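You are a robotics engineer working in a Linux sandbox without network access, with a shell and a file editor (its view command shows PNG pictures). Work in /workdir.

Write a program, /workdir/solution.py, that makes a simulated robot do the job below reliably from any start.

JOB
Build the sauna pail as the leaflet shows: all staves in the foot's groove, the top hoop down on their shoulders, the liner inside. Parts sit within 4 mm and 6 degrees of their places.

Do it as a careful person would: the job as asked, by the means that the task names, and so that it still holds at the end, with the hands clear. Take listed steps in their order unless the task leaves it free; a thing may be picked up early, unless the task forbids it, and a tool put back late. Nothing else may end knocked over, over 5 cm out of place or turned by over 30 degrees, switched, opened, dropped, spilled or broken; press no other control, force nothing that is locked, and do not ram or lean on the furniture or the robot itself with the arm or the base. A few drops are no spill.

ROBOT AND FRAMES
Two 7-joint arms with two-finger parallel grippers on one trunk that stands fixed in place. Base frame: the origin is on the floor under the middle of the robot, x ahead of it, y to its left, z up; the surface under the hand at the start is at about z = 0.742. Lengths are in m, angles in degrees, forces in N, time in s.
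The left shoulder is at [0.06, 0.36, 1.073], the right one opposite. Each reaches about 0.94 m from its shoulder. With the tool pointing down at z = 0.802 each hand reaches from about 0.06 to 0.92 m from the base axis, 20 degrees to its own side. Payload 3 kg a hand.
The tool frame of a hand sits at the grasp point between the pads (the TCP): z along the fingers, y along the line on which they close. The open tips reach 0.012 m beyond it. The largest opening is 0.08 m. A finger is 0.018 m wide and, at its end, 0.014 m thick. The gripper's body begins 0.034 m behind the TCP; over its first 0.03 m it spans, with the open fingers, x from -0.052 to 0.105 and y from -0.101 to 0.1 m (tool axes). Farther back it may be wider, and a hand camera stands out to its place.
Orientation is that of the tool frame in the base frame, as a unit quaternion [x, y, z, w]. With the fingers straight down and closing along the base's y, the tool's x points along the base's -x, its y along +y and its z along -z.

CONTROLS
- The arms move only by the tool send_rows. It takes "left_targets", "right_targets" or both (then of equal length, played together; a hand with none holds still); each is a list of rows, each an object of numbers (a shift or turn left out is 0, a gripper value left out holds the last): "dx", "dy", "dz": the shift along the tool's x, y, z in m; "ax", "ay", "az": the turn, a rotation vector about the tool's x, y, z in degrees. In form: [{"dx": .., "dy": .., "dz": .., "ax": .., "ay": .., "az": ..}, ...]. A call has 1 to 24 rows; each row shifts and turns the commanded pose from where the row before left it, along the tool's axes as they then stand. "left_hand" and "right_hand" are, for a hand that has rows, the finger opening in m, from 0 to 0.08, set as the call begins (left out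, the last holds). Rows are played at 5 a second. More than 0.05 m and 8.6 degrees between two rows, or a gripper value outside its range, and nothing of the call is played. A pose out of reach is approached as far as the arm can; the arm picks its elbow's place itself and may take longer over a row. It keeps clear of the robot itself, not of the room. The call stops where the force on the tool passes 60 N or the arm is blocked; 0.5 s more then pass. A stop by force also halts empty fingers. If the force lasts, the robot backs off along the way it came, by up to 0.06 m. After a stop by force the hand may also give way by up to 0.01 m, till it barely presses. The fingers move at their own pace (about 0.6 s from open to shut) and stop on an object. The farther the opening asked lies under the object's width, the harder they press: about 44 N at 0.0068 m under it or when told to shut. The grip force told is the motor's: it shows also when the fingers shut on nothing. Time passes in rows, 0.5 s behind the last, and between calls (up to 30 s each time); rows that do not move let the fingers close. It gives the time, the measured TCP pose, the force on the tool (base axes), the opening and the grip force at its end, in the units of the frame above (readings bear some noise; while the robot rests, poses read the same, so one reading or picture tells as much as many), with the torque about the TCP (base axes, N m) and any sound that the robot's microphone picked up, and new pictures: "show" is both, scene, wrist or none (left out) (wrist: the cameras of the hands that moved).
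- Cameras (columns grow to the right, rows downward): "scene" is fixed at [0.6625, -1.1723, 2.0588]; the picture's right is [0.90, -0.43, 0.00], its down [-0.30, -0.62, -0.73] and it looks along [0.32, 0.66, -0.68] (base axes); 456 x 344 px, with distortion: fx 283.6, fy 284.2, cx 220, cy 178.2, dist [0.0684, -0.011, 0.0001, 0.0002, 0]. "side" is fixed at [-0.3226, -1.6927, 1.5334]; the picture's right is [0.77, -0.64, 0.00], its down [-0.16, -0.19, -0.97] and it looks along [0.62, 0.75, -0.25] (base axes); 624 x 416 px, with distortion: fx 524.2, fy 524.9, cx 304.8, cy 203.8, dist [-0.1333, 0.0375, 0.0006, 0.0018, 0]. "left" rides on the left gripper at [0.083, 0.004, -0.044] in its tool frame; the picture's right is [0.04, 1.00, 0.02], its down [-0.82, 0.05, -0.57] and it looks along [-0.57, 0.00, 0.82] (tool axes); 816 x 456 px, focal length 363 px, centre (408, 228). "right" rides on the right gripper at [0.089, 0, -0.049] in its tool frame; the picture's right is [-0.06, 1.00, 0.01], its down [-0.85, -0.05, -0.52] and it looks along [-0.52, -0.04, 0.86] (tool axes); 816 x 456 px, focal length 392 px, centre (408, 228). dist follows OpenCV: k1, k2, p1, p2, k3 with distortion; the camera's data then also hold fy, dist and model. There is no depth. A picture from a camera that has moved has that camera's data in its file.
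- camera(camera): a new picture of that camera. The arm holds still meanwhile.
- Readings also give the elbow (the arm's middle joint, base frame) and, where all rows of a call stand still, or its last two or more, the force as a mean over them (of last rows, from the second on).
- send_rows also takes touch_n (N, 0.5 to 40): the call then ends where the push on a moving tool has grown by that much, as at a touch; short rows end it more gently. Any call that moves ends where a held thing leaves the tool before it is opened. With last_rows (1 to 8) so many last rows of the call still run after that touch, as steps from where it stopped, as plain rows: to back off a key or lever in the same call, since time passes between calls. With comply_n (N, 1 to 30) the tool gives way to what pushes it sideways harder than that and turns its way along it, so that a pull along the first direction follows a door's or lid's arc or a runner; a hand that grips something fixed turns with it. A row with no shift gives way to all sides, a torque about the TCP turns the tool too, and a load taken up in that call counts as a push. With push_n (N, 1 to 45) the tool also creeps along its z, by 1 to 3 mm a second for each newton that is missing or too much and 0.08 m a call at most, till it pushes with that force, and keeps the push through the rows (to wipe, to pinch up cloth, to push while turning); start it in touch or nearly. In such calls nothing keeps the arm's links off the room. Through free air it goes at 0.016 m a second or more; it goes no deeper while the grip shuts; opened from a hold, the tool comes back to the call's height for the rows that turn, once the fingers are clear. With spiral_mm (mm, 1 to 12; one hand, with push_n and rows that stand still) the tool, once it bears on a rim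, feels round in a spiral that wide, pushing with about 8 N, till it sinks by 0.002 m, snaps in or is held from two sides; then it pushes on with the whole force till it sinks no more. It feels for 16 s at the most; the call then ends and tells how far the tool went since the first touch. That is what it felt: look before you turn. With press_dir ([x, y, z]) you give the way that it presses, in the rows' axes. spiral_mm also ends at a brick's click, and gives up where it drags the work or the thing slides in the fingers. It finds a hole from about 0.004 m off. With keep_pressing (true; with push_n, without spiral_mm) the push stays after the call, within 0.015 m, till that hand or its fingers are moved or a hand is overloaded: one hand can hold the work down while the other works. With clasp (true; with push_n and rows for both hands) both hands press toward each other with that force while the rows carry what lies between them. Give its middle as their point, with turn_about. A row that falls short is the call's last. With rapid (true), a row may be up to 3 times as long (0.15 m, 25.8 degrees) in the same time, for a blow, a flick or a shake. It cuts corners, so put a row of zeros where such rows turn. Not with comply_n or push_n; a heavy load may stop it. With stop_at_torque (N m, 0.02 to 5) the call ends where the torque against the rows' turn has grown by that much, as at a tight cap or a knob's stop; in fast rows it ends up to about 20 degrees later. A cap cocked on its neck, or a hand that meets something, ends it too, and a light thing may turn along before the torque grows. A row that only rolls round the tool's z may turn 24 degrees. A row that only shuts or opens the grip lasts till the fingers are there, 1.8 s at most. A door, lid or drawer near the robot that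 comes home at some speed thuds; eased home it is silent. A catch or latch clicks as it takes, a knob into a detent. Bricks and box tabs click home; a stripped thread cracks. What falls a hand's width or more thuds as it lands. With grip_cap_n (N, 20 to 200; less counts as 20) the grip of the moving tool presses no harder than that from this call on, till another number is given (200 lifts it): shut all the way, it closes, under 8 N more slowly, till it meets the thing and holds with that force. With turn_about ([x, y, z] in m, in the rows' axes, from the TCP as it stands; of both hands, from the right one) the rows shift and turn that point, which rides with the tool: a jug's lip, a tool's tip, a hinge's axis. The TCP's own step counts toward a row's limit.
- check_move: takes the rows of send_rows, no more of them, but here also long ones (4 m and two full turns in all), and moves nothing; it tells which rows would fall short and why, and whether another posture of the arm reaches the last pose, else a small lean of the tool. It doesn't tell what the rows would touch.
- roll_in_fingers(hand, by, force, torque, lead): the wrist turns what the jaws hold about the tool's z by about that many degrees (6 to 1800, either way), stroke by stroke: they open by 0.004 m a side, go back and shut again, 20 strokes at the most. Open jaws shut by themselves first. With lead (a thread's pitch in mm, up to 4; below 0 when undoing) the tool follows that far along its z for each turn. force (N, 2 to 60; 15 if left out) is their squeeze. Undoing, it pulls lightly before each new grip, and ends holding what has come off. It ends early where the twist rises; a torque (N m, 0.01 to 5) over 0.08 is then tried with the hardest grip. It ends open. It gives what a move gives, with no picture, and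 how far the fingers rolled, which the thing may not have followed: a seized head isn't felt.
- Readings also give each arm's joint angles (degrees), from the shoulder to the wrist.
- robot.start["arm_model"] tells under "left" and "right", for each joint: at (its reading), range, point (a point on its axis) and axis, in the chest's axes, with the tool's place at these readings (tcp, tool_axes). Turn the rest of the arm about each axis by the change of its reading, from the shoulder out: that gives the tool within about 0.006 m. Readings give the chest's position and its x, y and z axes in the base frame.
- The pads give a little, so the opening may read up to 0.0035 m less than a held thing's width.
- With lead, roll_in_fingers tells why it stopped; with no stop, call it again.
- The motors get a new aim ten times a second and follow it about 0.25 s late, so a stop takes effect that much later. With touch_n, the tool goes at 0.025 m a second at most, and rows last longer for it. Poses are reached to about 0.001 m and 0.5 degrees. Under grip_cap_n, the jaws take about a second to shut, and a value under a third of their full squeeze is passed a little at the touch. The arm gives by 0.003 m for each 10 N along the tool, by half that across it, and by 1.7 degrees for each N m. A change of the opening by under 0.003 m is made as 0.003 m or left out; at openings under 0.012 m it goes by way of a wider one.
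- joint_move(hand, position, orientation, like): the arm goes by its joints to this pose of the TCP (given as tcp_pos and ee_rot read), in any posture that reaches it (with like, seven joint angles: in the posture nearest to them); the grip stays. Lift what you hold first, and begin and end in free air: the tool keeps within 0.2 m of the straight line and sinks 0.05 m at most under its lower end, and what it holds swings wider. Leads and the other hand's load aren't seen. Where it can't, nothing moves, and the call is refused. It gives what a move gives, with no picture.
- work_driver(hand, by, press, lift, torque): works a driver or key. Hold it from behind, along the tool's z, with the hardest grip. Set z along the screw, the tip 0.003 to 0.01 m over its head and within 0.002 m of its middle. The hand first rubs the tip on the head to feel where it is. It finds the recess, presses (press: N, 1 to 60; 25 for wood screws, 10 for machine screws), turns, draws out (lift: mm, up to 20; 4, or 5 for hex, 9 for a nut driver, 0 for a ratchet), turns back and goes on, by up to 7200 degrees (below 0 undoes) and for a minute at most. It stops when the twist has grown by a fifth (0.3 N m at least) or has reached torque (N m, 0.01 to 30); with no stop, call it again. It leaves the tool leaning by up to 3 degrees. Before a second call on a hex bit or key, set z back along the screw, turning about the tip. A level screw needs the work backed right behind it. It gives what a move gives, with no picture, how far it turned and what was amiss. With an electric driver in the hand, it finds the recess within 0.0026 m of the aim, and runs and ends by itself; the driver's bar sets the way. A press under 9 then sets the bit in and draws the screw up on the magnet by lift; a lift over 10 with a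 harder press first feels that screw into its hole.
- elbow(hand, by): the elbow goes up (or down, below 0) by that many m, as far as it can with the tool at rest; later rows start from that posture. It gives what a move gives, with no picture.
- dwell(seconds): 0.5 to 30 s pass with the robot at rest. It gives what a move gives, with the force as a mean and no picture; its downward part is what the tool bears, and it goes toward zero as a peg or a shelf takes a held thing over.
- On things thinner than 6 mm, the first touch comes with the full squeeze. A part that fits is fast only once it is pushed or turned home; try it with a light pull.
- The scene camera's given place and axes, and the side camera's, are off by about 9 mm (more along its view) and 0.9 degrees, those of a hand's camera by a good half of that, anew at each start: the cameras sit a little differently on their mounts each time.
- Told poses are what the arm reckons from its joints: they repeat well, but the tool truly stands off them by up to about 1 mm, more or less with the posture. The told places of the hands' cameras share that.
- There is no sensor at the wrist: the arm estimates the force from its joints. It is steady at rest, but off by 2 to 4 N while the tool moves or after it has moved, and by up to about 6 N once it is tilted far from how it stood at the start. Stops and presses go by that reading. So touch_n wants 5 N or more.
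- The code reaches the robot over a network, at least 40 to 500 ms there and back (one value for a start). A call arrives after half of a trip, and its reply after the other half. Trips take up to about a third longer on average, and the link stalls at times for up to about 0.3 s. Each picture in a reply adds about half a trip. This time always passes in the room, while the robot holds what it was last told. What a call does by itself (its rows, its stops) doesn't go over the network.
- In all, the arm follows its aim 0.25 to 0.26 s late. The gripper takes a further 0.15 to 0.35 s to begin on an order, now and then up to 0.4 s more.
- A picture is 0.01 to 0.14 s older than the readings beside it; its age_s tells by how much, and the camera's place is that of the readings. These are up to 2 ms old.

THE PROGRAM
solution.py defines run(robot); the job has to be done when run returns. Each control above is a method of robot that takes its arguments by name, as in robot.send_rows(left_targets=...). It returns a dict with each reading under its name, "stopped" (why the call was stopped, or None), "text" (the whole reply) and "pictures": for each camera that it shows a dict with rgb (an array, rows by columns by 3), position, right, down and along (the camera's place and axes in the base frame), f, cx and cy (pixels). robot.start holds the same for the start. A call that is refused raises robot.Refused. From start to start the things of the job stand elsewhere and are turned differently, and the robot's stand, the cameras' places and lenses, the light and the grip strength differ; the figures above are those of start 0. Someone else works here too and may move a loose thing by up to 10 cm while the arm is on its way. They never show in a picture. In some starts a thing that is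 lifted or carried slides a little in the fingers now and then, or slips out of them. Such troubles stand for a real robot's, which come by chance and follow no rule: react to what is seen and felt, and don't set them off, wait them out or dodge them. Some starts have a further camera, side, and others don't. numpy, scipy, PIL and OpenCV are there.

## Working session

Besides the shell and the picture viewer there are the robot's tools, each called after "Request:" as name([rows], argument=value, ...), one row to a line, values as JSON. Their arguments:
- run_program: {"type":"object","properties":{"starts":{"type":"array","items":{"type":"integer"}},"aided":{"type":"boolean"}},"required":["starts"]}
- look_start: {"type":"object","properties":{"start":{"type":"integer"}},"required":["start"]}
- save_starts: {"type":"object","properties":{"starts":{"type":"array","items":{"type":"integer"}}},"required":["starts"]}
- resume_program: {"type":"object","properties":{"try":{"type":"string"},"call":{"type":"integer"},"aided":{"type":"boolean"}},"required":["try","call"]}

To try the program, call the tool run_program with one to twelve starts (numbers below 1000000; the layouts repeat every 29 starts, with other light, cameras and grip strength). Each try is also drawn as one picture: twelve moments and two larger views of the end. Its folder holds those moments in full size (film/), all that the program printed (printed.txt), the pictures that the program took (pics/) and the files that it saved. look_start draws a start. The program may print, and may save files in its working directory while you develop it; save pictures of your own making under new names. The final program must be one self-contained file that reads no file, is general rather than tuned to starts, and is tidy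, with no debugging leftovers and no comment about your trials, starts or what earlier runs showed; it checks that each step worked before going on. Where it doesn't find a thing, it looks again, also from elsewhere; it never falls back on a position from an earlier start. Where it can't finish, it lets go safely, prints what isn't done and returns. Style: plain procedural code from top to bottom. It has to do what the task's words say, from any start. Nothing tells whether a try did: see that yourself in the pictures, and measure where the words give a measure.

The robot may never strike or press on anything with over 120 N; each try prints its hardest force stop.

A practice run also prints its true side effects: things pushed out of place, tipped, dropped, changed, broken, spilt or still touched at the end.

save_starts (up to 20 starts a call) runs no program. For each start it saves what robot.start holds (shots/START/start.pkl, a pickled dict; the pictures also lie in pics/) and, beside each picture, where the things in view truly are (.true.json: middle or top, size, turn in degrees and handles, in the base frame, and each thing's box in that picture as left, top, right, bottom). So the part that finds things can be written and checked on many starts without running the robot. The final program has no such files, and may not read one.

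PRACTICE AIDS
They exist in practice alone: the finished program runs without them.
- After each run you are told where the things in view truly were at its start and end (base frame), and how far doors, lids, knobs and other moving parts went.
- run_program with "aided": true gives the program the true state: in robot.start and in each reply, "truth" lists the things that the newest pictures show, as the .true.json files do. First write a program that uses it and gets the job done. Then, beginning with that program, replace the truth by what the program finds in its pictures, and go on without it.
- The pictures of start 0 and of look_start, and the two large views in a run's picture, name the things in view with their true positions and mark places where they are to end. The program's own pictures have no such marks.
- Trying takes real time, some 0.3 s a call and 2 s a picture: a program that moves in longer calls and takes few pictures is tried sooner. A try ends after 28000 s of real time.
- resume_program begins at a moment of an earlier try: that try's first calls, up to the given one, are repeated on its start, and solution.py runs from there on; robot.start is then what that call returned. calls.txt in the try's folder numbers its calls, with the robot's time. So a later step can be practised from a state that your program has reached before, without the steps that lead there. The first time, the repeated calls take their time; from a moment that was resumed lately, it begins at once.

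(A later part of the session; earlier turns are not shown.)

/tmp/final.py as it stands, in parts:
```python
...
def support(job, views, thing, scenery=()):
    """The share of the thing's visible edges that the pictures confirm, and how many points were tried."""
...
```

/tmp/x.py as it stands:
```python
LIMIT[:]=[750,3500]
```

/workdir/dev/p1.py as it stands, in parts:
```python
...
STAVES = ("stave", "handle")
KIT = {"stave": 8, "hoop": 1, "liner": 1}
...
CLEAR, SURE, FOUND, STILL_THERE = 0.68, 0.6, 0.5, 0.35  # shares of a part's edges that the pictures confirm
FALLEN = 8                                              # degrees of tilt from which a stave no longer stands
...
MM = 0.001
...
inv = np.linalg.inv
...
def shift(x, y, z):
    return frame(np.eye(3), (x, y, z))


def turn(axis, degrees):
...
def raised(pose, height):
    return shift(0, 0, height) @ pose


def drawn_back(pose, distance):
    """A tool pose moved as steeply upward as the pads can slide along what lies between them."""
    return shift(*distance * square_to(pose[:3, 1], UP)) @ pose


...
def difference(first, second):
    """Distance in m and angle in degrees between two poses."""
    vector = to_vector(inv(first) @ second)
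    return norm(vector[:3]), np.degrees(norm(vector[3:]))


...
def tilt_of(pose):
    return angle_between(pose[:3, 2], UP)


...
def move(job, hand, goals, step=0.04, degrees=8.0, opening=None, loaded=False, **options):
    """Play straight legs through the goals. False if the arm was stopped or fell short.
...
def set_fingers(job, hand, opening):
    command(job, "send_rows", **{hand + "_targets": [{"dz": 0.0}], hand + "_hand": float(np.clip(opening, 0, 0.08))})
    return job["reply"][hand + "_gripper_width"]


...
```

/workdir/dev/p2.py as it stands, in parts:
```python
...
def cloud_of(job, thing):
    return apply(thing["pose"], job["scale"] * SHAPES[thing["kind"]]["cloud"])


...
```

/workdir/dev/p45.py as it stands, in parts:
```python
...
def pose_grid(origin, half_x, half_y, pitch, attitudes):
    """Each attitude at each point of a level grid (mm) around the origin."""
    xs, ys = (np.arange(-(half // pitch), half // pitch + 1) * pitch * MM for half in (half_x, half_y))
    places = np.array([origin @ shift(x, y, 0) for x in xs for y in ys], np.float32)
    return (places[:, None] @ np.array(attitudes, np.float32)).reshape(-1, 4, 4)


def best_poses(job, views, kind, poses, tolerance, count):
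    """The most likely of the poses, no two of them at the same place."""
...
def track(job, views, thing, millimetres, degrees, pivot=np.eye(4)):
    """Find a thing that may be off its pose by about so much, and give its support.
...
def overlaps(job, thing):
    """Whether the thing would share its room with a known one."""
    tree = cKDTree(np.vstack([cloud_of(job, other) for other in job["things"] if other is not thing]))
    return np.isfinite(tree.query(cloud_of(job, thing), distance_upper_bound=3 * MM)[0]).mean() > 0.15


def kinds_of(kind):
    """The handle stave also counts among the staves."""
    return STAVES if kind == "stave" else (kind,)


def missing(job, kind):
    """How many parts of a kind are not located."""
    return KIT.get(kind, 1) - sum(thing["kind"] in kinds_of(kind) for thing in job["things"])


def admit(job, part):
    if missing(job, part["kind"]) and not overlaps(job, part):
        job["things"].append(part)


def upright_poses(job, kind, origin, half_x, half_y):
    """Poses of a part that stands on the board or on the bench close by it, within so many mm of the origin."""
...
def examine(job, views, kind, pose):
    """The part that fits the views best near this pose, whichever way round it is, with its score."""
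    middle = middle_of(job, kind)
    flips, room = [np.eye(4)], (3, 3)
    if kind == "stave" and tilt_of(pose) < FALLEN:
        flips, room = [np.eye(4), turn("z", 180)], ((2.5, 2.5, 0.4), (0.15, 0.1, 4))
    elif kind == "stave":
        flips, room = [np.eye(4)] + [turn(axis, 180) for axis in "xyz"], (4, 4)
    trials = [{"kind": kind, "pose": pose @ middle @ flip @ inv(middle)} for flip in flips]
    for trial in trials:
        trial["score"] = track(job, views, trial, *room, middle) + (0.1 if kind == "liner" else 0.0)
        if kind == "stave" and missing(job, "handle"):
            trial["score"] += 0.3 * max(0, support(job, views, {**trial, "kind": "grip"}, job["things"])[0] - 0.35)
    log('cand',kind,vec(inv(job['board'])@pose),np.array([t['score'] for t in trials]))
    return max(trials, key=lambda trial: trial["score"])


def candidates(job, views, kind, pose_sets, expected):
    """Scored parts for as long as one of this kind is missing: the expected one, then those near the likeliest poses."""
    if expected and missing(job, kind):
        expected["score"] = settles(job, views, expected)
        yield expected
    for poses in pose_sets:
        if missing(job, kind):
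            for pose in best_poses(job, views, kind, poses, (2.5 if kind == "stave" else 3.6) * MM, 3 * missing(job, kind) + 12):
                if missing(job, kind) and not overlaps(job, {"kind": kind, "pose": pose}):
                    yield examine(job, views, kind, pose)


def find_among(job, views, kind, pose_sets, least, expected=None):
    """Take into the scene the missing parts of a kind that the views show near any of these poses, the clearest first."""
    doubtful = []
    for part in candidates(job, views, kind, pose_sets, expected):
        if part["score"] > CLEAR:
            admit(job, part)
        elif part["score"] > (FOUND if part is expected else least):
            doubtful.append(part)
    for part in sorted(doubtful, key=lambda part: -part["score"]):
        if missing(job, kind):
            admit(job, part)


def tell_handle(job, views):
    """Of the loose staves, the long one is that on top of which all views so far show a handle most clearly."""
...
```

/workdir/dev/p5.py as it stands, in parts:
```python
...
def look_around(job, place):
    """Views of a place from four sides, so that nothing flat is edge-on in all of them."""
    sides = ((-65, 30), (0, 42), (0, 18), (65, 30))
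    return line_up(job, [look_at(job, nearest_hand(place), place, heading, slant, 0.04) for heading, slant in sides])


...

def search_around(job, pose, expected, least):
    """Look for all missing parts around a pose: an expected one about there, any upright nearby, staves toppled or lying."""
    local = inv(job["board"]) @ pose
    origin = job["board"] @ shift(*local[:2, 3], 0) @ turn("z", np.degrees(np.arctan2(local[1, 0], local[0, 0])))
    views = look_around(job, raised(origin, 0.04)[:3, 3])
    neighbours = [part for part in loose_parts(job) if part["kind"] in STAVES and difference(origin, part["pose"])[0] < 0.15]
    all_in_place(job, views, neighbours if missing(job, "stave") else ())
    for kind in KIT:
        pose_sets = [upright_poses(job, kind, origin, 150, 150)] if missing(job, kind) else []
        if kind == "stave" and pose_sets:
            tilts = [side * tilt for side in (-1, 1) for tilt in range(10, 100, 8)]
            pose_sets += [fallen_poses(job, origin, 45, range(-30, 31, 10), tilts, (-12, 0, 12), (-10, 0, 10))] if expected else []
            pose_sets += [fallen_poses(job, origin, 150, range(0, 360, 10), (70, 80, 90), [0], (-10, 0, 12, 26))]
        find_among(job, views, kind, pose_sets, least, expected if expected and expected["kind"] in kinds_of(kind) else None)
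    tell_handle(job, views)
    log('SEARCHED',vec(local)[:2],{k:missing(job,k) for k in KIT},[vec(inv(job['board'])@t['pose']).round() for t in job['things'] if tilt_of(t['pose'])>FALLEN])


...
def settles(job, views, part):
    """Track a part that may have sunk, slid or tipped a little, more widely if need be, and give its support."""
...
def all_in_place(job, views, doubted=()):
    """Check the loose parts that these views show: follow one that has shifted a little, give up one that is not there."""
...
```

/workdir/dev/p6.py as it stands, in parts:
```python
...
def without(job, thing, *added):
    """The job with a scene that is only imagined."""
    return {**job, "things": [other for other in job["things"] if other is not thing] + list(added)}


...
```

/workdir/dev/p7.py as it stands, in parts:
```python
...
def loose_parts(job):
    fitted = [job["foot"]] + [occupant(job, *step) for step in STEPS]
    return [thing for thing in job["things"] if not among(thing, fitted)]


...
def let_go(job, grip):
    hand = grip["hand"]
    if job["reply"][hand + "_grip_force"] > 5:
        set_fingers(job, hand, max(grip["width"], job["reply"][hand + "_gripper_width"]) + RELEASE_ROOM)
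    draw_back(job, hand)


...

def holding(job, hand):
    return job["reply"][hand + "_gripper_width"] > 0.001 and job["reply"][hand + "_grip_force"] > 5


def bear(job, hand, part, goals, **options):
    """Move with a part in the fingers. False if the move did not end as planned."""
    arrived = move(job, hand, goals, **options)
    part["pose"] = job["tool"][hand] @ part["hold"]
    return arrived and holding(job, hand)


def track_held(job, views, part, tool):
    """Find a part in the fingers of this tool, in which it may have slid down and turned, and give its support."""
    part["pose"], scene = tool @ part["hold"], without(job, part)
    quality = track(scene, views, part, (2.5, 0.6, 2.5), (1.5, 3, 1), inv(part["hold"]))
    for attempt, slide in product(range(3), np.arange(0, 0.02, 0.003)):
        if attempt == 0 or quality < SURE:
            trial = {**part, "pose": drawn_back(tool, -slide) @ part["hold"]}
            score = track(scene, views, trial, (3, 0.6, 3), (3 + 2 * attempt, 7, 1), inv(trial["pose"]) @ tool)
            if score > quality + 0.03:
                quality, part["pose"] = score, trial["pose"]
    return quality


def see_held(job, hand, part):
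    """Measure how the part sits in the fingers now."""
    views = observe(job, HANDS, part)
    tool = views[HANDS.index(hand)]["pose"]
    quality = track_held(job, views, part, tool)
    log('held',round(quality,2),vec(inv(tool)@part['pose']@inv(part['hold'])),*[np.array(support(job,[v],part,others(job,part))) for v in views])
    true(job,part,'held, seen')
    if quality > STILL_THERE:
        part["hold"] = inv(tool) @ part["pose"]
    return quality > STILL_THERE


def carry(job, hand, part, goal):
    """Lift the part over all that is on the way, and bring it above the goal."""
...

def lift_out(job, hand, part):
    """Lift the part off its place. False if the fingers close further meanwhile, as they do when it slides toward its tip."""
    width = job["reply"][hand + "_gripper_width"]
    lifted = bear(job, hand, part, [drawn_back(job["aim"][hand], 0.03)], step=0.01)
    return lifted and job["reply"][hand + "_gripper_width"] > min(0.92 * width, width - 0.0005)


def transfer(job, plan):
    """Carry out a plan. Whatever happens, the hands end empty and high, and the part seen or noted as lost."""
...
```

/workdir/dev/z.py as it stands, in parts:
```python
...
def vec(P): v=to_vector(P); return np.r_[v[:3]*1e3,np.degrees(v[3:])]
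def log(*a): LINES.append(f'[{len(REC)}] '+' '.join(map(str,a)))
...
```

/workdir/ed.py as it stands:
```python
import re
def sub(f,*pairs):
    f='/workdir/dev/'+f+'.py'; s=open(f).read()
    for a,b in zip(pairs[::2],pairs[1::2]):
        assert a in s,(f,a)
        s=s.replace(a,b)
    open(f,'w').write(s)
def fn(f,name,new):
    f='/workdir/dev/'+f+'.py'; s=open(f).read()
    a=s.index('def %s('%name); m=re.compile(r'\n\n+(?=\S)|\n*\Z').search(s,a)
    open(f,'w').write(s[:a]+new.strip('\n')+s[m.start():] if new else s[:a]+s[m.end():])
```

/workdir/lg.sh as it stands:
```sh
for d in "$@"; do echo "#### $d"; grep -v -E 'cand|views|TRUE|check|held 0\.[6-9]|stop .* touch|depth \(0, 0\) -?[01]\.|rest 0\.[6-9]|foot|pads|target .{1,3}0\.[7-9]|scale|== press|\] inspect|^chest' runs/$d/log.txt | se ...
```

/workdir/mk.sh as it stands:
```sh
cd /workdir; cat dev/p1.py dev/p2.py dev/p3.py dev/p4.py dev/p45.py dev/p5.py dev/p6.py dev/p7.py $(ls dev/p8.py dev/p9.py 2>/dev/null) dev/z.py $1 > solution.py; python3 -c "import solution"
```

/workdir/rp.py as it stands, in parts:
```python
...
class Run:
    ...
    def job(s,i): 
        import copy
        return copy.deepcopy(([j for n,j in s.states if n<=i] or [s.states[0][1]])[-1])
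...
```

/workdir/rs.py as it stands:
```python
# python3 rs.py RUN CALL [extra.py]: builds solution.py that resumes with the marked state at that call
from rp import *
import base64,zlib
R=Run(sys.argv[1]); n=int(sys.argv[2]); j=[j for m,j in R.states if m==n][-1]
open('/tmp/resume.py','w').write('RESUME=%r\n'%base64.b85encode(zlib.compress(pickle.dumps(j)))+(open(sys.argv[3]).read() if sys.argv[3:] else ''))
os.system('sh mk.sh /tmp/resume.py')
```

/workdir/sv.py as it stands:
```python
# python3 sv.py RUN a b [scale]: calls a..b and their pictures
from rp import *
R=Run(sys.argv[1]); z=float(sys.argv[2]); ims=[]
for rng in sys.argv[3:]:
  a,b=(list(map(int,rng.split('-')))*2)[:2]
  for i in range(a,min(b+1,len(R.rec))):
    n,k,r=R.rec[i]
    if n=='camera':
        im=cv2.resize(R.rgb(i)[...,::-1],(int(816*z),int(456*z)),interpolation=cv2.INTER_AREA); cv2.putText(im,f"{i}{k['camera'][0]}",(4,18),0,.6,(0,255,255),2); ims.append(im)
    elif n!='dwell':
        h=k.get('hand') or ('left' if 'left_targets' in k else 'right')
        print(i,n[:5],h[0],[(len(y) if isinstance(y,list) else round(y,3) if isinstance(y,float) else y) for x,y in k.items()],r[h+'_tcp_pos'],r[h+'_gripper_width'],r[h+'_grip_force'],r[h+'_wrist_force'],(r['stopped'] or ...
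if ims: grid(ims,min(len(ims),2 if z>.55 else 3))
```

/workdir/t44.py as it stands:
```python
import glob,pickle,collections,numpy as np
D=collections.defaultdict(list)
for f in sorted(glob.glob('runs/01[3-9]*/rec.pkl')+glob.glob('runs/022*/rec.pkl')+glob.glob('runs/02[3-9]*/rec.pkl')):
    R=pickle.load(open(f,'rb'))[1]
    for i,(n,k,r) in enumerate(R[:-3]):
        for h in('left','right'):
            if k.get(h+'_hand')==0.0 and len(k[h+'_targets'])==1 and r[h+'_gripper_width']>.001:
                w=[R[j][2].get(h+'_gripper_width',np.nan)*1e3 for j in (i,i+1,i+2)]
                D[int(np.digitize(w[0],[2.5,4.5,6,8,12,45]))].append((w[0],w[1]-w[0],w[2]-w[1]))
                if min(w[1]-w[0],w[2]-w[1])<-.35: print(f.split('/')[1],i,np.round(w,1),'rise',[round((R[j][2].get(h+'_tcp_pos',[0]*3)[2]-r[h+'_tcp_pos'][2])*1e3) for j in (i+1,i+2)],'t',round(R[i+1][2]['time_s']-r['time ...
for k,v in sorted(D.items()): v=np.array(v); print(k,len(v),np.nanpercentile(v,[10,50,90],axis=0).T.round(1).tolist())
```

```bash
cd /workdir; rm -rf dev_bak4; cp -r dev dev_bak4; for s in 29 46; do sh lg.sh 023_start$s | grep -v -E "elbow|\] handle|centre" | cut -c1-135; done; python3 t44.py | grep 023_
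```

```text
#### 023_start29

[38] ===== handle 0 right w 36 cost 5.3 [-140. 76. -180.]
[48] FAILED False
[49] stop r 102.0 stopped in row 1 (right hand): the held thing left the tool; the commanded pose is now the measured one [-1.0, -1.3, 
[53] ===== handle 0 right w 36 cost 5.4 [-140. 76. -180.] -> [0.7 0.2 0.2 0.3]
[79] ===== stave 1 right w 10 cost 3.9 [-140. -115. -180.] -> [0.2 -0.5 -0.4 0.2]
[106] ===== stave 2 right w 10 cost 0.0 [140. -115. 180.] -> [1.2 -0.9 -0.7 0.3]
[133] ===== stave 3 right w 10 cost 0.0 [141. 53. -3.] -> [1. 0.5 0.6 0.6]
[160] ===== stave 4 right w 7 cost 1.4 [140. -51. -180.] -> [0.2 1.6 1.9 0.6]
[189] ===== stave 7 right w 7 cost 3.8 [153. -11. -12.]
[199] stop r 368.7 stopped in row 3 (right hand): the held thing left the tool; the commanded pose is now the measured one [2.5, -1.3, 
[199] FAILED False
[205] rest 0.34 [0.31 106. ] [0.35 120.5 ]
[205] LOST stave [156.46 -2.15 15.71 15.14 -2. -10.73] -> [210.5 9.8 13.2 124.7]
[205] ===== search
[217] rest 0.32 [0.17 100.5 ] [0.36 106.5 ] [0.4 85.5] [0.31 100.5 ]
[217] SEARCHED [156.46 -2.15] {'stave': 0, 'hoop': 0, 'liner': 0} [array([158., -27., 21., -89., -5., 5.])]
[217] ===== stave 7 right w 57 cost 10.7 stop [-140. -51. 180.] -> [0.6 1.1 1.1 0.3]
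[244] ===== stave 7 right w 7 cost 3.5 [-61. -125. 90.] -> [0.6 0.1 0.2 0.3]
[272] ===== stave 6 right w 10 cost 2.1 [-148. -9. -177.] -> [0.5 0.4 0.4 0.4]
[299] ===== stave
[299] DRAG 50 right [-17.02 -118.79 -0.05] 3.1 [0.79 -0.42 0.79 48.97 0. -0. ]
[305] LOST stave [152.96 -59.93 21.47 -89.25 -5.39 5.34]
[306] SHORT right [-0.6 0.81 5.46 0.09 -0.21 0.1 ] [-8.6, 44.6, 5.3, 89.4, -5.2, 46.1, -49.9] [0.1 155.59 47.14]
[307] ===== search
[319] SEARCHED [152.96 -59.93] {'stave': 0, 'hoop': 0, 'liner': 0} [array([153., -52., 21., -89., -5., 5.])]
[319] ===== stave
[319] DRAG 50 right [8.6 -74.51 -0.05] 2.8 [0.77 -0.41 0.79 108.97 14.19 4.88]
[325] LOST stave [155.92 -84.7 21.2 -88.77 -5.06 5.25]
[327] ===== search
[340] SEARCHED [155.92 -84.7 ] {'stave': 0, 'hoop': 0, 'liner': 0} [array([156., -82., 22., -89., -5., 5.])]
[340] ===== stave 5 left w 10 cost 16.3 stop [156. -82. 5.]
[340] HANDOVER ('stave', 'right', 0, 57.5, -15, 0) ('stave', 'left', 0, 9.8, -8, 0) [0.71 -0.41 0.78 -4.43 -1.22 -15.35] [0.62 -0.03 1.
[350] stop r 701.0 stopped in row 4 (right hand): the held thing left the tool; the commanded pose is now the measured one [0.5, -0.8, 
[350] FAILED False
[356] rest 0.42 [0.23 97. ] [0.6 91. ]
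[356] LOST stave [157.3 -86.29 154.77 -96.97 -5.56 8. ] -> [377.1 94.7 159. 101.5]
[356] ===== search
[368] rest 0.36 [0.23 111. ] [0.68 70. ] [0.26 97. ] [0.31 108. ]
[368] SEARCHED [157.3 -86.29] {'stave': 0, 'hoop': 0, 'liner': 0} [array([150., -81., 22., -90., -3., 2.])]
[368] ===== stave
[368] DRAG 50 right [3.87 -59.87 -0.04] 1.8 [0.74 -0.41 0.79 48.97 0. -0. ]
[374] LOST stave [153.35 -113.07 21.63 -89.72 -3.39 2.41]
[375] SHORT right [0.3 0.36 5.99 0.05 -0.1 0. ] [2.8, 36.8, -7.1, 104.0, 6.9, 39.4, -57.0] [0.16 156.15 40.04]
[376] ===== search
[388] SEARCHED [153.35 -113.07] {'stave': 0, 'hoop': 0, 'liner': 0} [array([152., -106., 21., -89., -2., 2.])]
[388] ===== stave 5 left w 10 cost 14.4 stop [152. -106. 2.]
[388] HANDOVER ('stave', 'right', 0, 57.5, -15, 1) ('stave', 'left', 0, 9.8, -8, 0) [0.69 -0.4 0.78 -8.71 -2.77 -15.66] [0.62 -0.02 1.0
[409] SHIFTED stave 0.6 (0.8000526430462808, 84.5) [1.25 -0.29 -1.02 -0.07 0.1 0.72] -> [0.9 0.7 0.8 0.2]
[432] ===== stave 5 right w 10 cost 0.0 [-220. -111. 45.] -> [0.6 1.7 2.1 0.7]
[460] ===== inspect
[472] ===== hoop None right w 2 cost 1.7 [-335. -53. 7.]
[492] depth (0, 0) 16.5 -> [0.9 14.6 16.2 1.2]
[504] press right 15 [-0.57 0.75 10.1 ] [54.06 54.51 124.12] [34.09 8.36 -12.38] end [3.02 0.33 3.73] [0.5, -0.5, 13.3] -> [1.7 9.8 10.
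[515] press right 18 [-0.53 1.8 4.46] [-76.97 -0.35 123.33] [168.94 -1.58 -7.81] end [0.78 0.21 0.86] [0.2, -2.6, 11.5] -> [2.4 3.4 7.8
[526] press right 21 [-1.16 -2.72 7.97] [-83.38 -0.18 117.33] [168.99 -1.57 -7.81] end [0.02 1.76 -0.52] [-3.0, 1.5, 12.0] -> [2.5 2. 4
[537] press right 24 [-1.77 2.17 4.63] [58.45 58.72 118.12] [33.87 8.32 -12.41] end [1.03 -0.6 -0.76] [0.0, -2.1, 12.5] -> [1.7 1.8 2.6
[548] press right 27 [-1.3 1.58 2.29] [-82.8 0.16 117.33] [-11.03 -1.57 -7.81] end [-0.1 2.94 -0.64] [-2.3, 3.7, 14.5] -> [2.7 1.7 3.3 
[559] press right 30 [-2.65 1.44 3.03] [58.52 58.93 118.12] [33.98 8.34 -12.4 ] end [1.75 -0.8 -1.12] [-1.1, -3.0, 14.3] -> [1.4 1.7 2.
[564] ===== inspect
[582] press right 33 [-0.98 -0.05 3.14] [-82.74 0.04 117.33] [169.04 -1.56 -7.81] end [0.55 2.6 -0.87] [-4.8, 1.8, 15.6] -> [2. 1.6 2.5
[587] ===== liner None right w 4 cost 1.0 [329. -90. 0.]
[620] ===== inspect
[633] ===== end
[633] OPEN []
#### 023_start46

[38] ===== handle 0 right w 37 cost 3.6 [143. -117. -0.] -> [0.6 -0.7 -0.5 0.5]
[67] ===== stave 1 right w 10 cost 1.8 [135. -76. 167.]
[88] depth (0, 0) 20.6
[95] depth (0, 1.3) 20.2
[102] depth (0, -1.3) 18.2
[110] depth (1.3, 0.5) -0.1 -> [1.5 -1.3 -1.2 0.5]
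[116] ===== stave 2 right w 10 cost 0.0 [-143. -53. 180.] -> [0.4 -0.7 -0.6 0.4]
[143] ===== stave 3 right w 10 cost 0.0 [-143. -118. -180.] -> [1. 3.2 3.4 0.5]
[182] ===== stave 4 right w 10 cost 0.7 [143. 13. -179.] -> [0.6 2. 2. 0.2]
[210] ===== stave 7 right w 8 cost 7.5 [-153. 13. 0.] -> [0.5 -0.1 0.3 0.7]
[238] ===== stave 6 right w 58 cost 8.5 stop [143. 78. 180.] -> [1. 0.8 0.8 0.1]
[266] ===== stave 6 right w 10 cost 0.5 [-61. -128. 90.] -> [0.5 1.1 1.3 0.4]
[294] ===== stave 5 left w 58 cost 8.6 stop [-143. 78. 0.] -> [0.3 0.6 0.6 0.5]
[322] ===== stave 5 right w 10 cost 0.0 [-61. -128. -90.]
[343] depth (0, 0) 19.5
[351] depth (0, 1.3) 0.3 -> [1. 2.3 2.5 0.4]
[357] ===== inspect
[369] ===== hoop None left w 2 cost 1.6 [-367. 25. 13.]
[390] depth (0, 0) 16.5 -> [2.9 15.4 18.9 2.5]
[403] press right 15 [-2.63 0. 12.53] [55.4 55.66 127.43] [54.08 17.79 -12.88] end [-0.63 -0.36 0.5 ] [-1.4, 1.2, 10.5] -> [2.7 5.5 7.1
[414] press right 18 [-2.15 -2.06 7.13] [-59.56 -59.94 120.07] [53.94 6.44 -4.68] end [-0.89 0.18 -5.57] [-0.8, 1.2, 0.8] -> [3.5 3.1 5
[425] press right 21 [2.95 -2.39 5.84] [-59.79 -60.29 120.07] [53.91 6.44 -4.68] end [-0.03 1.05 -2.05] [-3.5, 1.1, 10.3] -> [3.3 -2.2 
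[436] press right 24 [2.22 -2.56 -1.23] [-84.24 0.21 120.07] [8.89 1.21 -7.88] end [1.47 1.58 -0.24] [0.0, 0.5, 11.4] -> [1.4 -0.1 2.1 
[441] ===== inspect
[459] press right 27 [-1.13 -0.62 2.67] [60.1 59.91 121.43] [53.99 17.77 -12.9 ] end [1.93 -0.63 -0.65] [-0.7, 0.4, 11.0] -> [0.6 -0.1 
[464] ===== liner None right w 4 cost 0.7 [280. 46. 0.]
[474] stop r 912.8 stopped in row 8 (right hand): the held thing left the tool; the commanded pose is now the measured one [0.3, 0.8, -
[474] FAILED False
[478] rest 0.33 [0.27 58.5 ] [0.36 75. ]
[478] LOST liner [232.91 35.99 212.31 -0.36 2.03 0.26] -> [237.3 184.6 186.7 2.1]
[478] ===== search
[490] rest 0.36 [0.23 21. ] [0.41 20. ] [0.3 14. ] [0.27 21. ]
[490] SEARCHED [232.91 35.99] {'stave': 0, 'hoop': 0, 'liner': 0} []
[490] ===== liner None right w 4 cost 0.9 [283. 43. -1.]
[519] ===== inspect
[531] ===== end
[531] OPEN []
023_start29 46 [35.8 36.1  0. ] rise [30, 33] t 1.2 44.9
023_start29 197 [ 7.   0.  17.1] rise [30, 30] t 1.5 44.8
023_start29 347 [56.8 56.8  0. ] rise [30, 123] t 1.5 45.3
023_start46 377 [2.4 2.4 2. ] rise [30, 210] t 1.4 64.8
023_start46 471 [3.1 3.1 0. ] rise [30, 210] t 1.4 65.4
```

```bash
cd /workdir && awk -F'[][]' '($2>=46 && $2<=53)' runs/023_start29/log.txt | sed -E 's/  +/ /g' | cut -c1-220; python3 sv.py 023_start29 0.5 45-52;  for s in 7 2 9 47; do sh lg.sh 023_start$s | grep -v -E "elbow|\] handle|centre|press|inspect|= end|search" | cut -c1-125; done; awk -F'[][]' '($2>=67 && $2<=116) || ($2>=322 && $2<=357)' runs/023_start46/log.txt | grep -E "held|TRUE|depth|views" | sed -E 's/  +/ /g' | cut -c1-160
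```

```text
[48] FAILED False
[49] stop r 102.0 stopped in row 1 (right hand): the held thing left the tool; the commanded pose is now the measured one [-1.0, -1.3, 1.2] 0.0 
[53] views [ 0.21 0.45 -0.16 -0.01 0.06 0.05 0.9 269.5 ] [ -0.09 0.44 0.33 -0.08 -0.03 0.04 0.71 149.5 ] [-0.1 0.01 0.07]
[53] rest 0.81 [ 0.84 137. ] [ 0.74 111. ]
[53] TRUE rest err [ 0.49 -0.35 0.51] yaw 0.1 tilt 0.1 0
[53] misfit [140.5 -3.1 -3.1 0.1]
[53] ===== handle 0 right w 36 cost 5.4 [-140. 76. -180.] [ 0.9 -0.15 0.92 -10.92 -5.73 -29.33] [ 0.87 -0.28 0.92 -10.95 -5.74 -29.41]
45 send_ r [9, 8] [0.901, -0.1476, 0.9148] 0.0521 0.1 [1.9, -1.1, 0.6] 
46 send_ r [1, 0.0] [0.9009, -0.1476, 0.9144] 0.0358 44.9 [1.9, -1.2, 0.7] 
47 send_ r [3] [0.9005, -0.1473, 0.9449] 0.0361 0.0 [0.1, -1.5, 1.7] 
48 send_ r [5] [0.9004, -0.1473, 0.9472] 0.0 34.7 [-1.0, -1.3, 1.2] stopped in row 1 (right hand): the held thing left
49 send_ r [1] [0.9005, -0.1472, 0.9784] 0.0 34.4 [0.4, -1.4, 2.3] 
#### 023_start7

[39] ===== handle 0 left w 6 cost 2.5 [-150. -128. -2.] -> [0.1 -0.4 -0.3 0.2]
[67] ===== stave 1 right w 7 cost 4.1 [156. -109. -180.] -> [1.1 -0.8 -0.7 0.1]
[95] ===== stave 2 right w 9 cost 0.2 [133. -49. -180.] -> [0.4 -1.4 -1.4 0.1]
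[122] ===== stave 3 left w 9 cost 0.0 [-133. 12. 0.] -> [0.4 0.3 0.3 0.2]
[150] ===== stave 4 left w 9 cost 1.4 [-133. 73. -180.] -> [0.9 0.1 0.1 0.1]
[178] ===== stave 7 left w 9 cost 3.6 [-133. -49. -180.] -> [0.3 -1.6 -1.6 0.1]
[205] ===== stave 6 right w 54 cost 7.4 stop [133. 12. 0.] -> [0.4 -0.2 -0.2 0.1]
[233] ===== stave 6 left w 9 cost 0.0 [-57. -119. 90.] -> [0.1 -1.8 -1.7 0.4]
[262] ===== stave 5 right w 54 cost 7.8 stop [139. 45. 172.] -> [1.1 -0.8 -0.8 0.3]
[290] ===== stave 5 left w 9 cost 0.0 [-58. -120. 90.] -> [0.8 -0.1 -0. 0.5]
[331] ===== hoop None left w 2 cost 0.0 [-345. -36. 11.]
[351] depth (0, 0) 15.3 -> [3. 14.6 17.2 2. ]
[404] ===== liner None right w 4 cost 1.1 [336. -12. -1.]
[474] OPEN []
#### 023_start2

[38] ===== handle 0 right w 38 cost 3.6 [-144. -118. -180.] -> [0.4 -0.7 -0.7 0.3]
[66] ===== stave 1 left w 59 cost 12.3 stop [-150. -6. -6.] -> [1.4 0.5 0.5 0.1]
[94] ===== stave 1 right w 59 cost 22.5 stop [-139. 58. 8.] -> [0.5 -1.2 -1.2 0.1]
[123] ===== stave 1 right w 8 cost 3.6 [-1. -130. -90.] -> [1. -0.8 -0.8 0.7]
[152] ===== stave 2 right w 10 cost 0.0 [310. 1. 135.] -> [0.8 -1.5 -1.5 0.2]
[179] ===== stave 3 right w 10 cost 0.0 [144. -118. -180.] -> [0.4 -0.2 -0.1 0.5]
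[206] ===== stave 4 right w 10 cost 0.9 [144. 79. 0.] -> [0.9 0.8 0.9 0.4]
[233] ===== stave 7 left w 59 cost 20.7 stop [-144. -53. 0.] -> [0.7 0.6 0.6 0.6]
[261] ===== stave 7 left w 8 cost 13.1 [-226. -114. -136.]
[283] depth (0, 0) -3.9 -> [2.9 -14.4 -13.7 3.8]
[289] ===== stave 6 right w 8 cost 2.8 [132. -53. -180.] -> [0.4 -0.5 -0.3 0.4]
[317] ===== stave 5 right w 10 cost 0.0 [146. -14. -1.] -> [0.9 0.7 0.9 0.6]
[356] ===== hoop None left w 2 cost 6.0 [-374. -17. 26.]
[370] held 0.57 [5.23 0.16 5.65 21.41 -3.55 -1.69] [0.61 178. ] [0.46 88. ]
[377] depth (0, 0) 16.3 -> [1.5 16.2 19. 2.7]
[451] ===== liner None right w 4 cost 0.5 [290. -111. -2.]
[491] OPEN []
#### 023_start9

[38] ===== handle 0 right w 6 cost 8.6 stop [145. -53. -0.] -> [1.1 -0.2 0. 0.5]
[66] ===== handle 0 left w 38 cost 3.7 [0. -130. -90.]
[86] depth (0, 0) 19.4
[93] depth (0, 1.3) 19.9
[101] depth (0, -1.3) -0.3 -> [0.4 0.4 0.4 0.1]
[107] ===== stave 1 right w 8 cost 5.1 [-145. -53. 180.] -> [0.8 -0.5 -0.2 0.6]
[135] ===== stave 2 right w 10 cost 0.6 [152. -119. -0.]
[155] depth (0, 0) 21.0
[163] depth (0, 1.3) -0.3 -> [0.5 -1.2 -1.1 0.4]
[169] ===== stave 3 left w 10 cost 0.0 [-145. -119. 0.] -> [0.4 0.1 0.2 0.2]
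[197] ===== stave 4 left w 8 cost 2.3 [-145. 13. 0.] -> [0.6 0.1 0.2 0.2]
[224] ===== stave 7 left w 10 cost 1.9 [-144. 58. -176.] -> [1.1 -1.6 -1.2 0.6]
[251] ===== stave 6 right w 59 cost 7.6 stop [145. 13. 0.] -> [0.8 0.2 0.3 0.2]
[279] ===== stave 6 left w 10 cost 0.0 [-61. -130. 90.] -> [1.1 0.1 0.3 0.4]
[308] ===== stave 5 right w 59 cost 8.9 stop [139. 54. 164.]
[311] UNWIND [29.2 -38.7 -54.8 153.7 -9.2 43.6 -66.6] [28.3, -38.0, -53.7, 153.9, -7.9, 43.2, -67.7] -> [0.6 0.1 0.2 0.3]
[339] ===== stave 5 left w 10 cost 0.0 [-62. -129. -90.]
[380] ===== hoop None left w 2 cost 0.0 [-362. 34. 1.]
[386] target [0.68 222.5 ]
[400] depth (0, 0) 17.9 -> [1.3 13.9 16.4 1.8]
[466] ===== liner None right w 4 cost 0.9 [300. -96. -0.]
[509] OPEN []
#### 023_start47

[38] ===== handle 0 right w 6 cost 0.2 [-142. 13. 180.] -> [0.5 0.3 0.5 0.4]
[66] ===== stave 1 right w 8 cost 3.6 [-139. -137. 176.] -> [0.5 -1.7 -1.5 0.5]
[93] ===== stave 2 right w 10 cost 0.0 [-142. -52. -180.] -> [0.1 -1.1 -0.8 0.6]
[120] ===== stave 3 right w 10 cost 0.0 [139. -139. -168.] -> [0.7 0.4 0.5 0.1]
[147] ===== stave 4 right w 8 cost 1.4 [124. 97. -167.] -> [0.8 1. 1. 0.3]
[175] ===== stave 7 right w 8 cost 3.0 [138. -12. 15.] -> [0.8 1.6 1.8 0.7]
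[203] ===== stave 6 right w 10 cost 0.0 [142. -52. -178.] -> [1.2 0.6 0.7 0.4]
[230] ===== stave 5 right w 8 cost 4.2 [-159. 53. 173.] -> [0.7 1.1 1.3 0.4]
[270] ===== hoop None left w 2 cost 2.8 [-337. 47. 11.]
[291] depth (0, 0) 14.3 -> [2.2 15. 18.3 2.5]
[344] ===== liner None right w 4 cost 0.9 [305. -107. -2.]
[386] OPEN []
[67] views [ 0.27 0.49 0.09 -0.09 -0. -0.03 0.7 241.5 ] [ -1.64 2.2 0.56 -0.29 -0.05 0.01 0.58 127.5 ] [ 0.12 -0.01 0.02]
[67] TRUE rest err [-0.34 -0.19 -0.59] yaw 0.2 tilt 0.4 0
[71] views [ 0.41 0.18 -0.13 -0.03 0.05 0.03 0.76 210. ] [-0.08 -0.11 0.08]
[74] views [ 0.4 0.21 -0.31 -0.01 0.1 0.03 0.82 189. ] [-0.05 -0.15 0.09]
[74] TRUE before grasp err [ 0.06 -0.4 0.07] yaw -0.4 tilt 0.0 0
[81] views [ 0.69 0.5 -0.05 -0.03 0.06 0.02 0.77 135.5 ] [ -1.56 2.24 0.36 -0.3 -0.06 0.01 0.58 127.5 ] [ 0.17 -0.1 -0. ]
[81] held 0.73 [-0.76 -0.36 -0.88 -0.79 -0.13 1.16] [ 0.75 45. ] [ 0.69 93. ]
[81] TRUE held, seen err [ 0.98 -0.84 1.57] yaw -0.9 tilt 1.3 1
[86] views [ 0.49 0.22 -0.38 -0.04 0.08 -0.04 0.78 181. ] [ -1.62 2.35 0.39 -0.32 -0.08 -0.01 0.57 127.5 ] [-0.01 -0.12 -0.01]
[86] held 0.74 [ 0.64 -0.09 0.42 -0.32 0.16 0.31] [ 0.81 41. ] [ 0.65 69. ]
[86] TRUE held, seen err [-0.14 -0.89 0.72] yaw -2.1 tilt 0.5 1
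[88] depth (0, 0) 20.6
[93] views [ 0.56 0.09 -0.07 -0.03 0.09 -0.05 0.78 176.5 ] [ -1.25 1.84 0.16 -0.1 -0.09 -0.08 0.61 127.5 ] [-0.01 -0.17 0.01]
[93] held 0.74 [-0.54 0.02 1.29 -0.05 0.04 -0.07] [ 0.78 46. ] [ 0.65 60. ]
[93] TRUE held, seen err [ 1.04 -1.12 -0.85] yaw -1.8 tilt 0.3 0
[95] depth (0, 1.3) 20.2
[100] views [ 0.28 -0.03 -0.03 -0.05 0.11 -0.04 0.79 184.5 ] [ -1.01 1.35 0.25 0.01 -0.08 -0.09 0.66 127.5 ] [-0.01 -0.19 0.04]
[100] held 0.7 [ 0.05 -0.02 0.32 -0.26 1.61 0.07] [ 0.72 47. ] [ 0.64 69. ]
[100] TRUE held, seen err [ 0.64 -1.32 -1.68] yaw -1.6 tilt 1.8 0
[102] depth (0, -1.3) 18.2
[107] views [ 0.54 0.33 0.14 -0.07 0.09 -0.03 0.8 170. ] [ -1.24 1.39 0.42 -0.05 -0.09 -0.07 0.59 127.5 ] [0.05 0.01 0.23]
[107] held 0.75 [-1.31 0.11 -0.05 -0.51 -0.63 -1.22] [ 0.78 46. ] [ 0.64 47.5 ]
[107] TRUE held, seen err [ 1.74 -0.27 -0.33] yaw -0.4 tilt 0.4 1
[110] depth (1.3, 0.5) -0.1
[116] views [ 0.72 0.35 0.17 -0.04 0.05 -0.01 0.78 150. ] [ -1.53 1.82 0.25 -0.2 -0.11 -0.01 0.57 120.5 ] [0.11 0.11 0.22]
[116] TRUE rest err [ 0.8 -1.09 -1.09] yaw 0.4 tilt 0.3 0
[322] views [-1.54 -0.25 1.72 -0.03 0.23 -0.11 0.83 92.5 ] [-1.21 0.38 0.87 -0.26 -0.12 -0.11 0.71 74. ] [0.18 0.12 0.1 ]
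[322] TRUE rest err [-0.14 -0.81 0.78] yaw -0.4 tilt 0.3 0
[326] views [ 0.26 1.07 0.18 -0.05 0.16 -0.1 0.7 123. ] [ 0.02 -0.03 0.08]
[329] views [ -0.18 1.22 0.46 -0.14 0.08 -0.14 0.75 102. ] [0.11 0.18 0.11]
[329] TRUE before grasp err [-0.2 -0.82 0.8 ] yaw -0.2 tilt 0.3 0
[336] views [ 0.23 0.96 0.11 -0.06 0.09 -0.08 0.67 138. ] [ -0.99 2.28 -0.97 -0.29 -0.12 -0.04 0.63 122.5 ] [0.09 0.16 0.13]
[336] held 0.82 [-0.63 0.03 -0.66 1.36 0.89 0.3 ] [ 0.84 47. ] [ 0.77 81.5 ]
[336] TRUE held, seen err [-1.12 0.03 0.97] yaw -0.1 tilt 1.4 1
[341] views [ 0.36 0.52 0.43 -0.13 0.14 -0.06 0.75 70.5 ] [ -0.94 2.41 -1.05 -0.22 -0.12 -0.06 0.64 112.5 ] [0.21 0.37 0.17]
[341] held 0.74 [ 0.09 0.11 0.99 0.17 -0.43 -0.12] [ 0.8 30. ] [ 0.67 76. ]
[341] TRUE held, seen err [-0.85 0.31 -0.05] yaw 0.4 tilt 0.5 1
[343] depth (0, 0) 19.5
[348] views [ 0.57 0.72 0.61 -0.14 0.19 -0.03 0.75 72.5 ] [ -0.81 2.42 -1.08 -0.23 -0.14 -0.05 0.66 112.5 ] [0.21 0.46 0.16]
[348] held 0.78 [ 0.02 -0.01 -0.01 0.02 -0.73 -0.11] [ 0.69 35. ] [ 0.78 77. ]
[348] TRUE held, seen err [-1.85 0.2 0.13] yaw 0.5 tilt 0.9 1
[351] depth (0, 1.3) 0.3
[357] views [ 0.75 0.76 0.47 -0.08 0.17 -0.06 0.68 122. ] [ -0.86 2.57 -1.04 -0.32 -0.13 -0.01 0.65 104. ] [0.02 0.21 0.15]
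[357] TRUE rest err [-0.68 0.59 2.61] yaw -0.0 tilt 0.4 0
```

```bash
cd /workdir && cat > /tmp/e.py <<'EOF'
import sys; sys.path.insert(0,'/workdir')
from ed import *
fn('p7','holding','''
def holding(job, hand):
    """Whether there is something between this hand's shut fingers."""
    return job["reply"][hand + "_gripper_width"] > 0.001
''')
fn('p7','lift_out','''
def lift_out(job, hand, part):
    """Lift the part off its place. False if the grip goes slack or closes further, as it does when the part slides."""
    width = job["reply"][hand + "_gripper_width"]
    lifted = bear(job, hand, part, [drawn_back(job["aim"][hand], 0.03)], step=0.01)
    closed = width - job["reply"][hand + "_gripper_width"]
    return lifted and job["reply"][hand + "_grip_force"] > 5 and closed < max(0.08 * width, 0.0005)
''')
sub('p7','''    if job["reply"][hand + "_grip_force"] > 5:
        set_fingers''','''    if job["held"] or job["reply"][hand + "_grip_force"] > 5:
        set_fingers''','np.arange(0, 0.02, 0.003)','np.arange(0, 0.034 if part["kind"] in STAVES else 0.013, 0.003)',
'''    return quality > STILL_THERE


def carry''','''    return quality > STILL_THERE and holding(job, hand)


def carry''')
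EOF
python3 /tmp/e.py; sh mk.sh; cat > t45.py <<'EOF'
import glob,re,numpy as np,collections,sys
np.set_printoptions(precision=2,suppress=True)
for pat in sys.argv[1:]:
  D=collections.defaultdict(list); N=collections.Counter(); M=collections.Counter()
  for f in sorted(glob.glob(f'runs/{pat}*/log.txt')):
    for l in open(f):
        if '=====' in l: p=l.split(); cur=(p[2],int(np.digitize(int(p[6]),[8.5,12]))) if len(p)>6 else None; board='stop' in l
        m=re.search(r'held, seen err \[([^\]]*)\] yaw (\S+)',l)
        if m and cur: D[cur].append(list(map(float,m[1].split()))+[float(m[2])])
        if 'depth (0, 0)' in l and not board: N[cur]+=1
        if 'depth (0, 1.3)' in l and not board: M[cur]+=1
  for k in sorted(k for k in N if k and k[0] in('stave','handle')): print(pat,k,'nudged',M[k],'of',N[k],'rms',np.sqrt(np.mean(np.square(D[k]),0)) if D[k] else '')
EOF
python3 t45.py 016 017 022 023
```

```text
016 ('handle', 0) nudged 0 of 2 rms [0.47 0.58 0.83 0.24]
016 ('handle', 2) nudged 0 of 4 rms [0.39 0.28 1.17 0.34]
016 ('stave', 0) nudged 1 of 42 rms [0.59 0.45 1.03 0.35]
017 ('handle', 0) nudged 0 of 7 rms 
017 ('handle', 2) nudged 0 of 5 rms 
017 ('stave', 0) nudged 2 of 84 rms 
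022 ('handle', 0) nudged 0 of 3 rms 
022 ('handle', 2) nudged 0 of 5 rms 
022 ('stave', 0) nudged 2 of 54 rms 
023 ('handle', 0) nudged 0 of 2 rms [0.69 0.5  0.67 0.31]
023 ('handle', 2) nudged 1 of 4 rms [0.32 0.4  1.47 0.32]
023 ('stave', 0) nudged 0 of 13 rms [0.68 0.52 0.89 0.41]
023 ('stave', 1) nudged 3 of 29 rms [0.61 0.53 1.14 0.56]
```

```bash
cd /workdir && cat > /tmp/e.py <<'EOF'
import sys; sys.path.insert(0,'/workdir')
from ed import *
fn('p45','fallen_poses','''
def tilted_poses(job, kind, origin, half, yaws, tilts, rolls, levels):
    """Poses of a part that lies or leans, with its underside within so many mm of the origin."""
    attitudes = [turn("z", yaw) @ turn("x", tilt) @ turn("z", roll) for yaw, tilt, roll in product(yaws, tilts, rolls)]
    resting = [raised(pose, -cloud_of(job, {"kind": kind, "pose": pose})[:, 2].min()) for pose in attitudes]
    return pose_grid(origin, half, half, 5 if kind == "stave" else 8, [raised(pose, z * MM) for pose in resting for z in levels])


def likely_poses(job, kind, origin, stood_there):
    """Sets of poses around an origin, the likelier first: upright, toppled on the spot, leaning or lying anywhere."""
    yield upright_poses(job, kind, origin, 150, 150)
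    if kind == "stave" and stood_there:
        tilts = [side * tilt for side in (-1, 1) for tilt in range(10, 100, 8)]
        yield tilted_poses(job, kind, origin, 45, range(-30, 31, 10), tilts, (-12, 0, 12), (-10, 0, 10))
    if kind == "stave":
        yield tilted_poses(job, kind, origin, 150, range(0, 360, 10), (70, 80, 90), [0], (-10, 0, 12, 26))
    elif kind == "hoop":
        yield tilted_poses(job, kind, origin, 150, range(0, 360, 30), range(10, 70, 11), range(0, 45, 15), [0])
    else:
        yield tilted_poses(job, kind, origin, 190, range(0, 360, 10), (10, 20, 88), [0], (-10, 0))
''')
fn('p5','search_around','''
def search_around(job, pose, expected, least):
    """Look for all missing parts around a pose, where one may be expected. A stave that fell may have disturbed its neighbours."""
    local = inv(job["board"]) @ pose
    origin = job["board"] @ shift(*local[:2, 3], 0) @ turn("z", np.degrees(np.arctan2(local[1, 0], local[0, 0])))
    views = look_around(job, raised(origin, 0.04)[:3, 3])
    neighbours = [part for part in loose_parts(job) if part["kind"] in STAVES and difference(origin, part["pose"])[0] < 0.15]
    all_in_place(job, views, neighbours if missing(job, "stave") else ())
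    for kind in KIT:
        own = expected if expected and expected["kind"] in kinds_of(kind) else None
        if missing(job, kind):
            find_among(job, views, kind, likely_poses(job, kind, origin, own is not None), least, own)
    tell_handle(job, views)
    log('SEARCHED',vec(local)[:2],{k:missing(job,k) for k in KIT},[vec(inv(job['board'])@t['pose']).round() for t in job['things'] if tilt_of(t['pose'])>FALLEN])
''')
fn('p45','candidates','''
def candidates(job, views, kind, pose_sets, expected):
    """Scored parts, one by one: the expected one, then those near the likeliest poses of each set."""
    if expected:
        expected["score"] = settles(job, views, expected)
        yield expected
    for poses in pose_sets:
        for pose in best_poses(job, views, kind, poses, (2.5 if kind == "stave" else 3.6) * MM, 3 * missing(job, kind) + 12):
            if not overlaps(job, {"kind": kind, "pose": pose}):
                yield examine(job, views, kind, pose)
''')
sub('p45','''            doubtful.append(part)
    for part in sorted(doubtful, key=lambda part: -part["score"]):
        if missing(job, kind):
            admit(job, part)
''','''            doubtful.append(part)
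        if not missing(job, kind):
            break
    for part in sorted(doubtful, key=lambda part: -part["score"]):
        admit(job, part)
''','''    flips, room = [np.eye(4)], (3, 3)
''','''    flips, room = [np.eye(4)], (3, 3) if tilt_of(pose) < FALLEN else (4, 4)
''','''        flips, room = [np.eye(4)] + [turn(axis, 180) for axis in "xyz"], (4, 4)
''','''        flips += [turn(axis, 180) for axis in "xyz"]
''')
fn('p7','track_held','''
def track_held(job, views, part, tool):
    """Find a part in the fingers of this tool, in which it may have slid down and turned, and give its support."""
    depth, twist = (0.034, 0.4) if part["kind"] in STAVES else (0.013, 1.0)
    part["pose"], scene = tool @ part["hold"], without(job, part)
    quality = track(scene, views, part, (2.5, 0.6, 2.5), (1.5, 3, twist), inv(part["hold"]))
    for attempt, slide in product(range(3), np.arange(0, depth, 0.003)):
        if attempt == 0 or quality < SURE:
            trial = {**part, "pose": drawn_back(tool, -slide) @ part["hold"]}
            score = track(scene, views, trial, (3, 0.6, 3), (3 + 3 * attempt, 7, twist), inv(trial["pose"]) @ tool)
            if score > quality + 0.03:
                quality, part["pose"] = score, trial["pose"]
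    return quality
''')
EOF
python3 /tmp/e.py; sh mk.sh; awk -F'[][]' '($2>=356 && $2<=383)' runs/023_start2/log.txt | grep -E "held|TRUE|depth" | sed -E 's/  +/ /g' | cut -c1-160
cat > dev/x6.py <<'EOF'
DROPS={'hoop':(0,0,0),'liner':(0,0,0)}
_take_hold=take_hold
def take_hold(job,part,grip):
    ok=_take_hold(job,part,grip)
    if ok and part['kind'] in DROPS:
        x,y,z=DROPS.pop(part['kind']); hand=grip['hand']; L=inv(job['board'])@part['pose']; log('TIPPING',part['kind'],vec(L))
        L[:3,3]=np.array([x*np.sign(L[0,3]),y,z])*MM; goal=job['board']@L
        carry(job,hand,part,goal); bear(job,hand,part,[goal@inv(part['hold'])],step=.005,touch_n=7)
        set_fingers(job,hand,.02); move(job,hand,[raised(job['aim'][hand],.03)]); set_fingers(job,hand,0)
    return ok
EOF
grep "===== hoop" runs/023_start47/log.txt runs/023_start7/log.txt runs/023_start9/log.txt| cut -c1-60
(cat dev/x6.py; echo "DROPS.update(hoop=(135,-30,112),liner=(105,-50,125)); LIMIT[:]=[400,2000]") > /tmp/x.py; python3 rs.py 023_start47 270 /tmp/x.py
```

```text
[356] TRUE inspect err [ 0.73 -0.43 0.61] yaw 0.4 tilt 0.2 0
[356] TRUE inspect err [ 0.53 -0.33 0.87] yaw -0.0 tilt 0.1 0
[356] TRUE inspect err [0.26 0.27 0.43] yaw 0.2 tilt 0.1 0
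[356] TRUE inspect err [-0.02 -0.13 0.69] yaw 0.4 tilt 0.2 0
[356] TRUE inspect err [-0.18 -0.03 0.71] yaw 0.1 tilt 0.2 0
[356] TRUE inspect err [0.64 0.02 0.91] yaw -0.6 tilt 0.4 0
[356] TRUE inspect err [-0.37 -0.48 0.44] yaw 0.2 tilt 0.2 0
[356] TRUE inspect err [ 0.71 -0.16 0.8 ] yaw 0.4 tilt 0.4 0
[363] TRUE before grasp err [-1. -0.45 0.77] yaw -0.3 tilt 0.1 0
[370] held 0.57 [ 5.23 0.16 5.65 21.41 -3.55 -1.69] [ 0.61 178. ] [ 0.46 88. ]
[370] TRUE held, seen err [ 4.26 -1.6 1.13] yaw -6.5 tilt 20.4 21
[375] held 0.7 [ 0.13 0.86 -0.41 -1.68 0.62 -1.95] [ 0.81 94. ] [ 0.53 87. ]
[375] TRUE held, seen err [-0.42 -1.04 0.83] yaw -1.8 tilt 0.6 1
[377] depth (0, 0) 16.3
[383] TRUE rest err [0.13 0.4 0.7 ] yaw -1.1 tilt 2.1 2
runs/023_start47/log.txt:[270] ===== hoop None left w 2 cost
runs/023_start7/log.txt:[331] ===== hoop None left w 2 cost 
runs/023_start9/log.txt:[380] ===== hoop None left w 2 cost 
```

Request:
resume_program(try="023_start47", call=270, aided=true)

```text
start 47: the program ran to its end; ended at 1187 s after 293 calls; force stops 0; side effects: none; picture: runs/024_start47/film.png
truly, at the start (base frame, m): long handle stave middle [0.767, -0.062, 0.829], turned 81.0 degrees; pail stave middle [0.809, -0.337, 0.796], turned 94.0 degrees; pail stave middle [0.698, -0.334, 0.796], turned -84.0 degrees; pail stave middle [0.659, -0.331, 0.796], turned 83.0 degrees; pail stave middle [0.574, -0.315, 0.796], turned 93.0 degrees; pail stave middle [0.619, -0.041, 0.796], turned 77.0 degrees; pail stave middle [0.81, -0.051, 0.796], turned 74.0 degrees; pail stave middle [0.704, -0.051, 0.796], turned 81.0 degrees; copper top hoop middle [0.832, 0.126, 0.751], turned 92.0 degrees; black pail liner middle [0.579, -0.484, 0.794],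 turned 79.0 degrees; pail foot middle [0.733, -0.2, 0.757], turned -99.0 degrees; pail work board middle [0.713, -0.196, 0.745], turned -99.0 degrees
truly, at the end (base frame, m): long handle stave middle [0.8, -0.21, 0.833], turned 81.0 degrees; pail stave middle [0.667, -0.189, 0.8], turned -99.0 degrees; pail stave middle [0.787, -0.16, 0.8], turned 126.0 degrees; pail stave middle [0.744, -0.133, 0.8], turned 171.0 degrees; pail stave middle [0.679, -0.239, 0.8], turned -54.0 degrees; pail stave middle [0.773, -0.253, 0.8], turned 36.0 degrees; pail stave middle [0.694, -0.145, 0.8], turned -144.0 degrees; pail stave middle [0.723, -0.266, 0.8], turned -9.0 degrees; copper top hoop middle [0.734, -0.198, 0.839], turned -53.0 degrees; black pail liner middle [-0.829, -0.531, 0.049], turned -8.0 degrees; folded blue t-shirt middle [0.543, -0.883, 0.761], turned -98.0 degrees; folded yellow t-shirt middle [0.554, -0.881, 0.74], turned -100.0 degrees; red t-shirt middle [0.778, -0.734, 0.762], its own corners (two of the hem, then the upper outer ends) [[0.699, -0.726, 0.732], [0.771, -0.729, 0.732], [0.811, -0.839, 0.731], [0.736, -0.649, 0.731]], the middle of its top edge [0.857, -0.769, 0.735], 21% lying open
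Not fitted: liner
```

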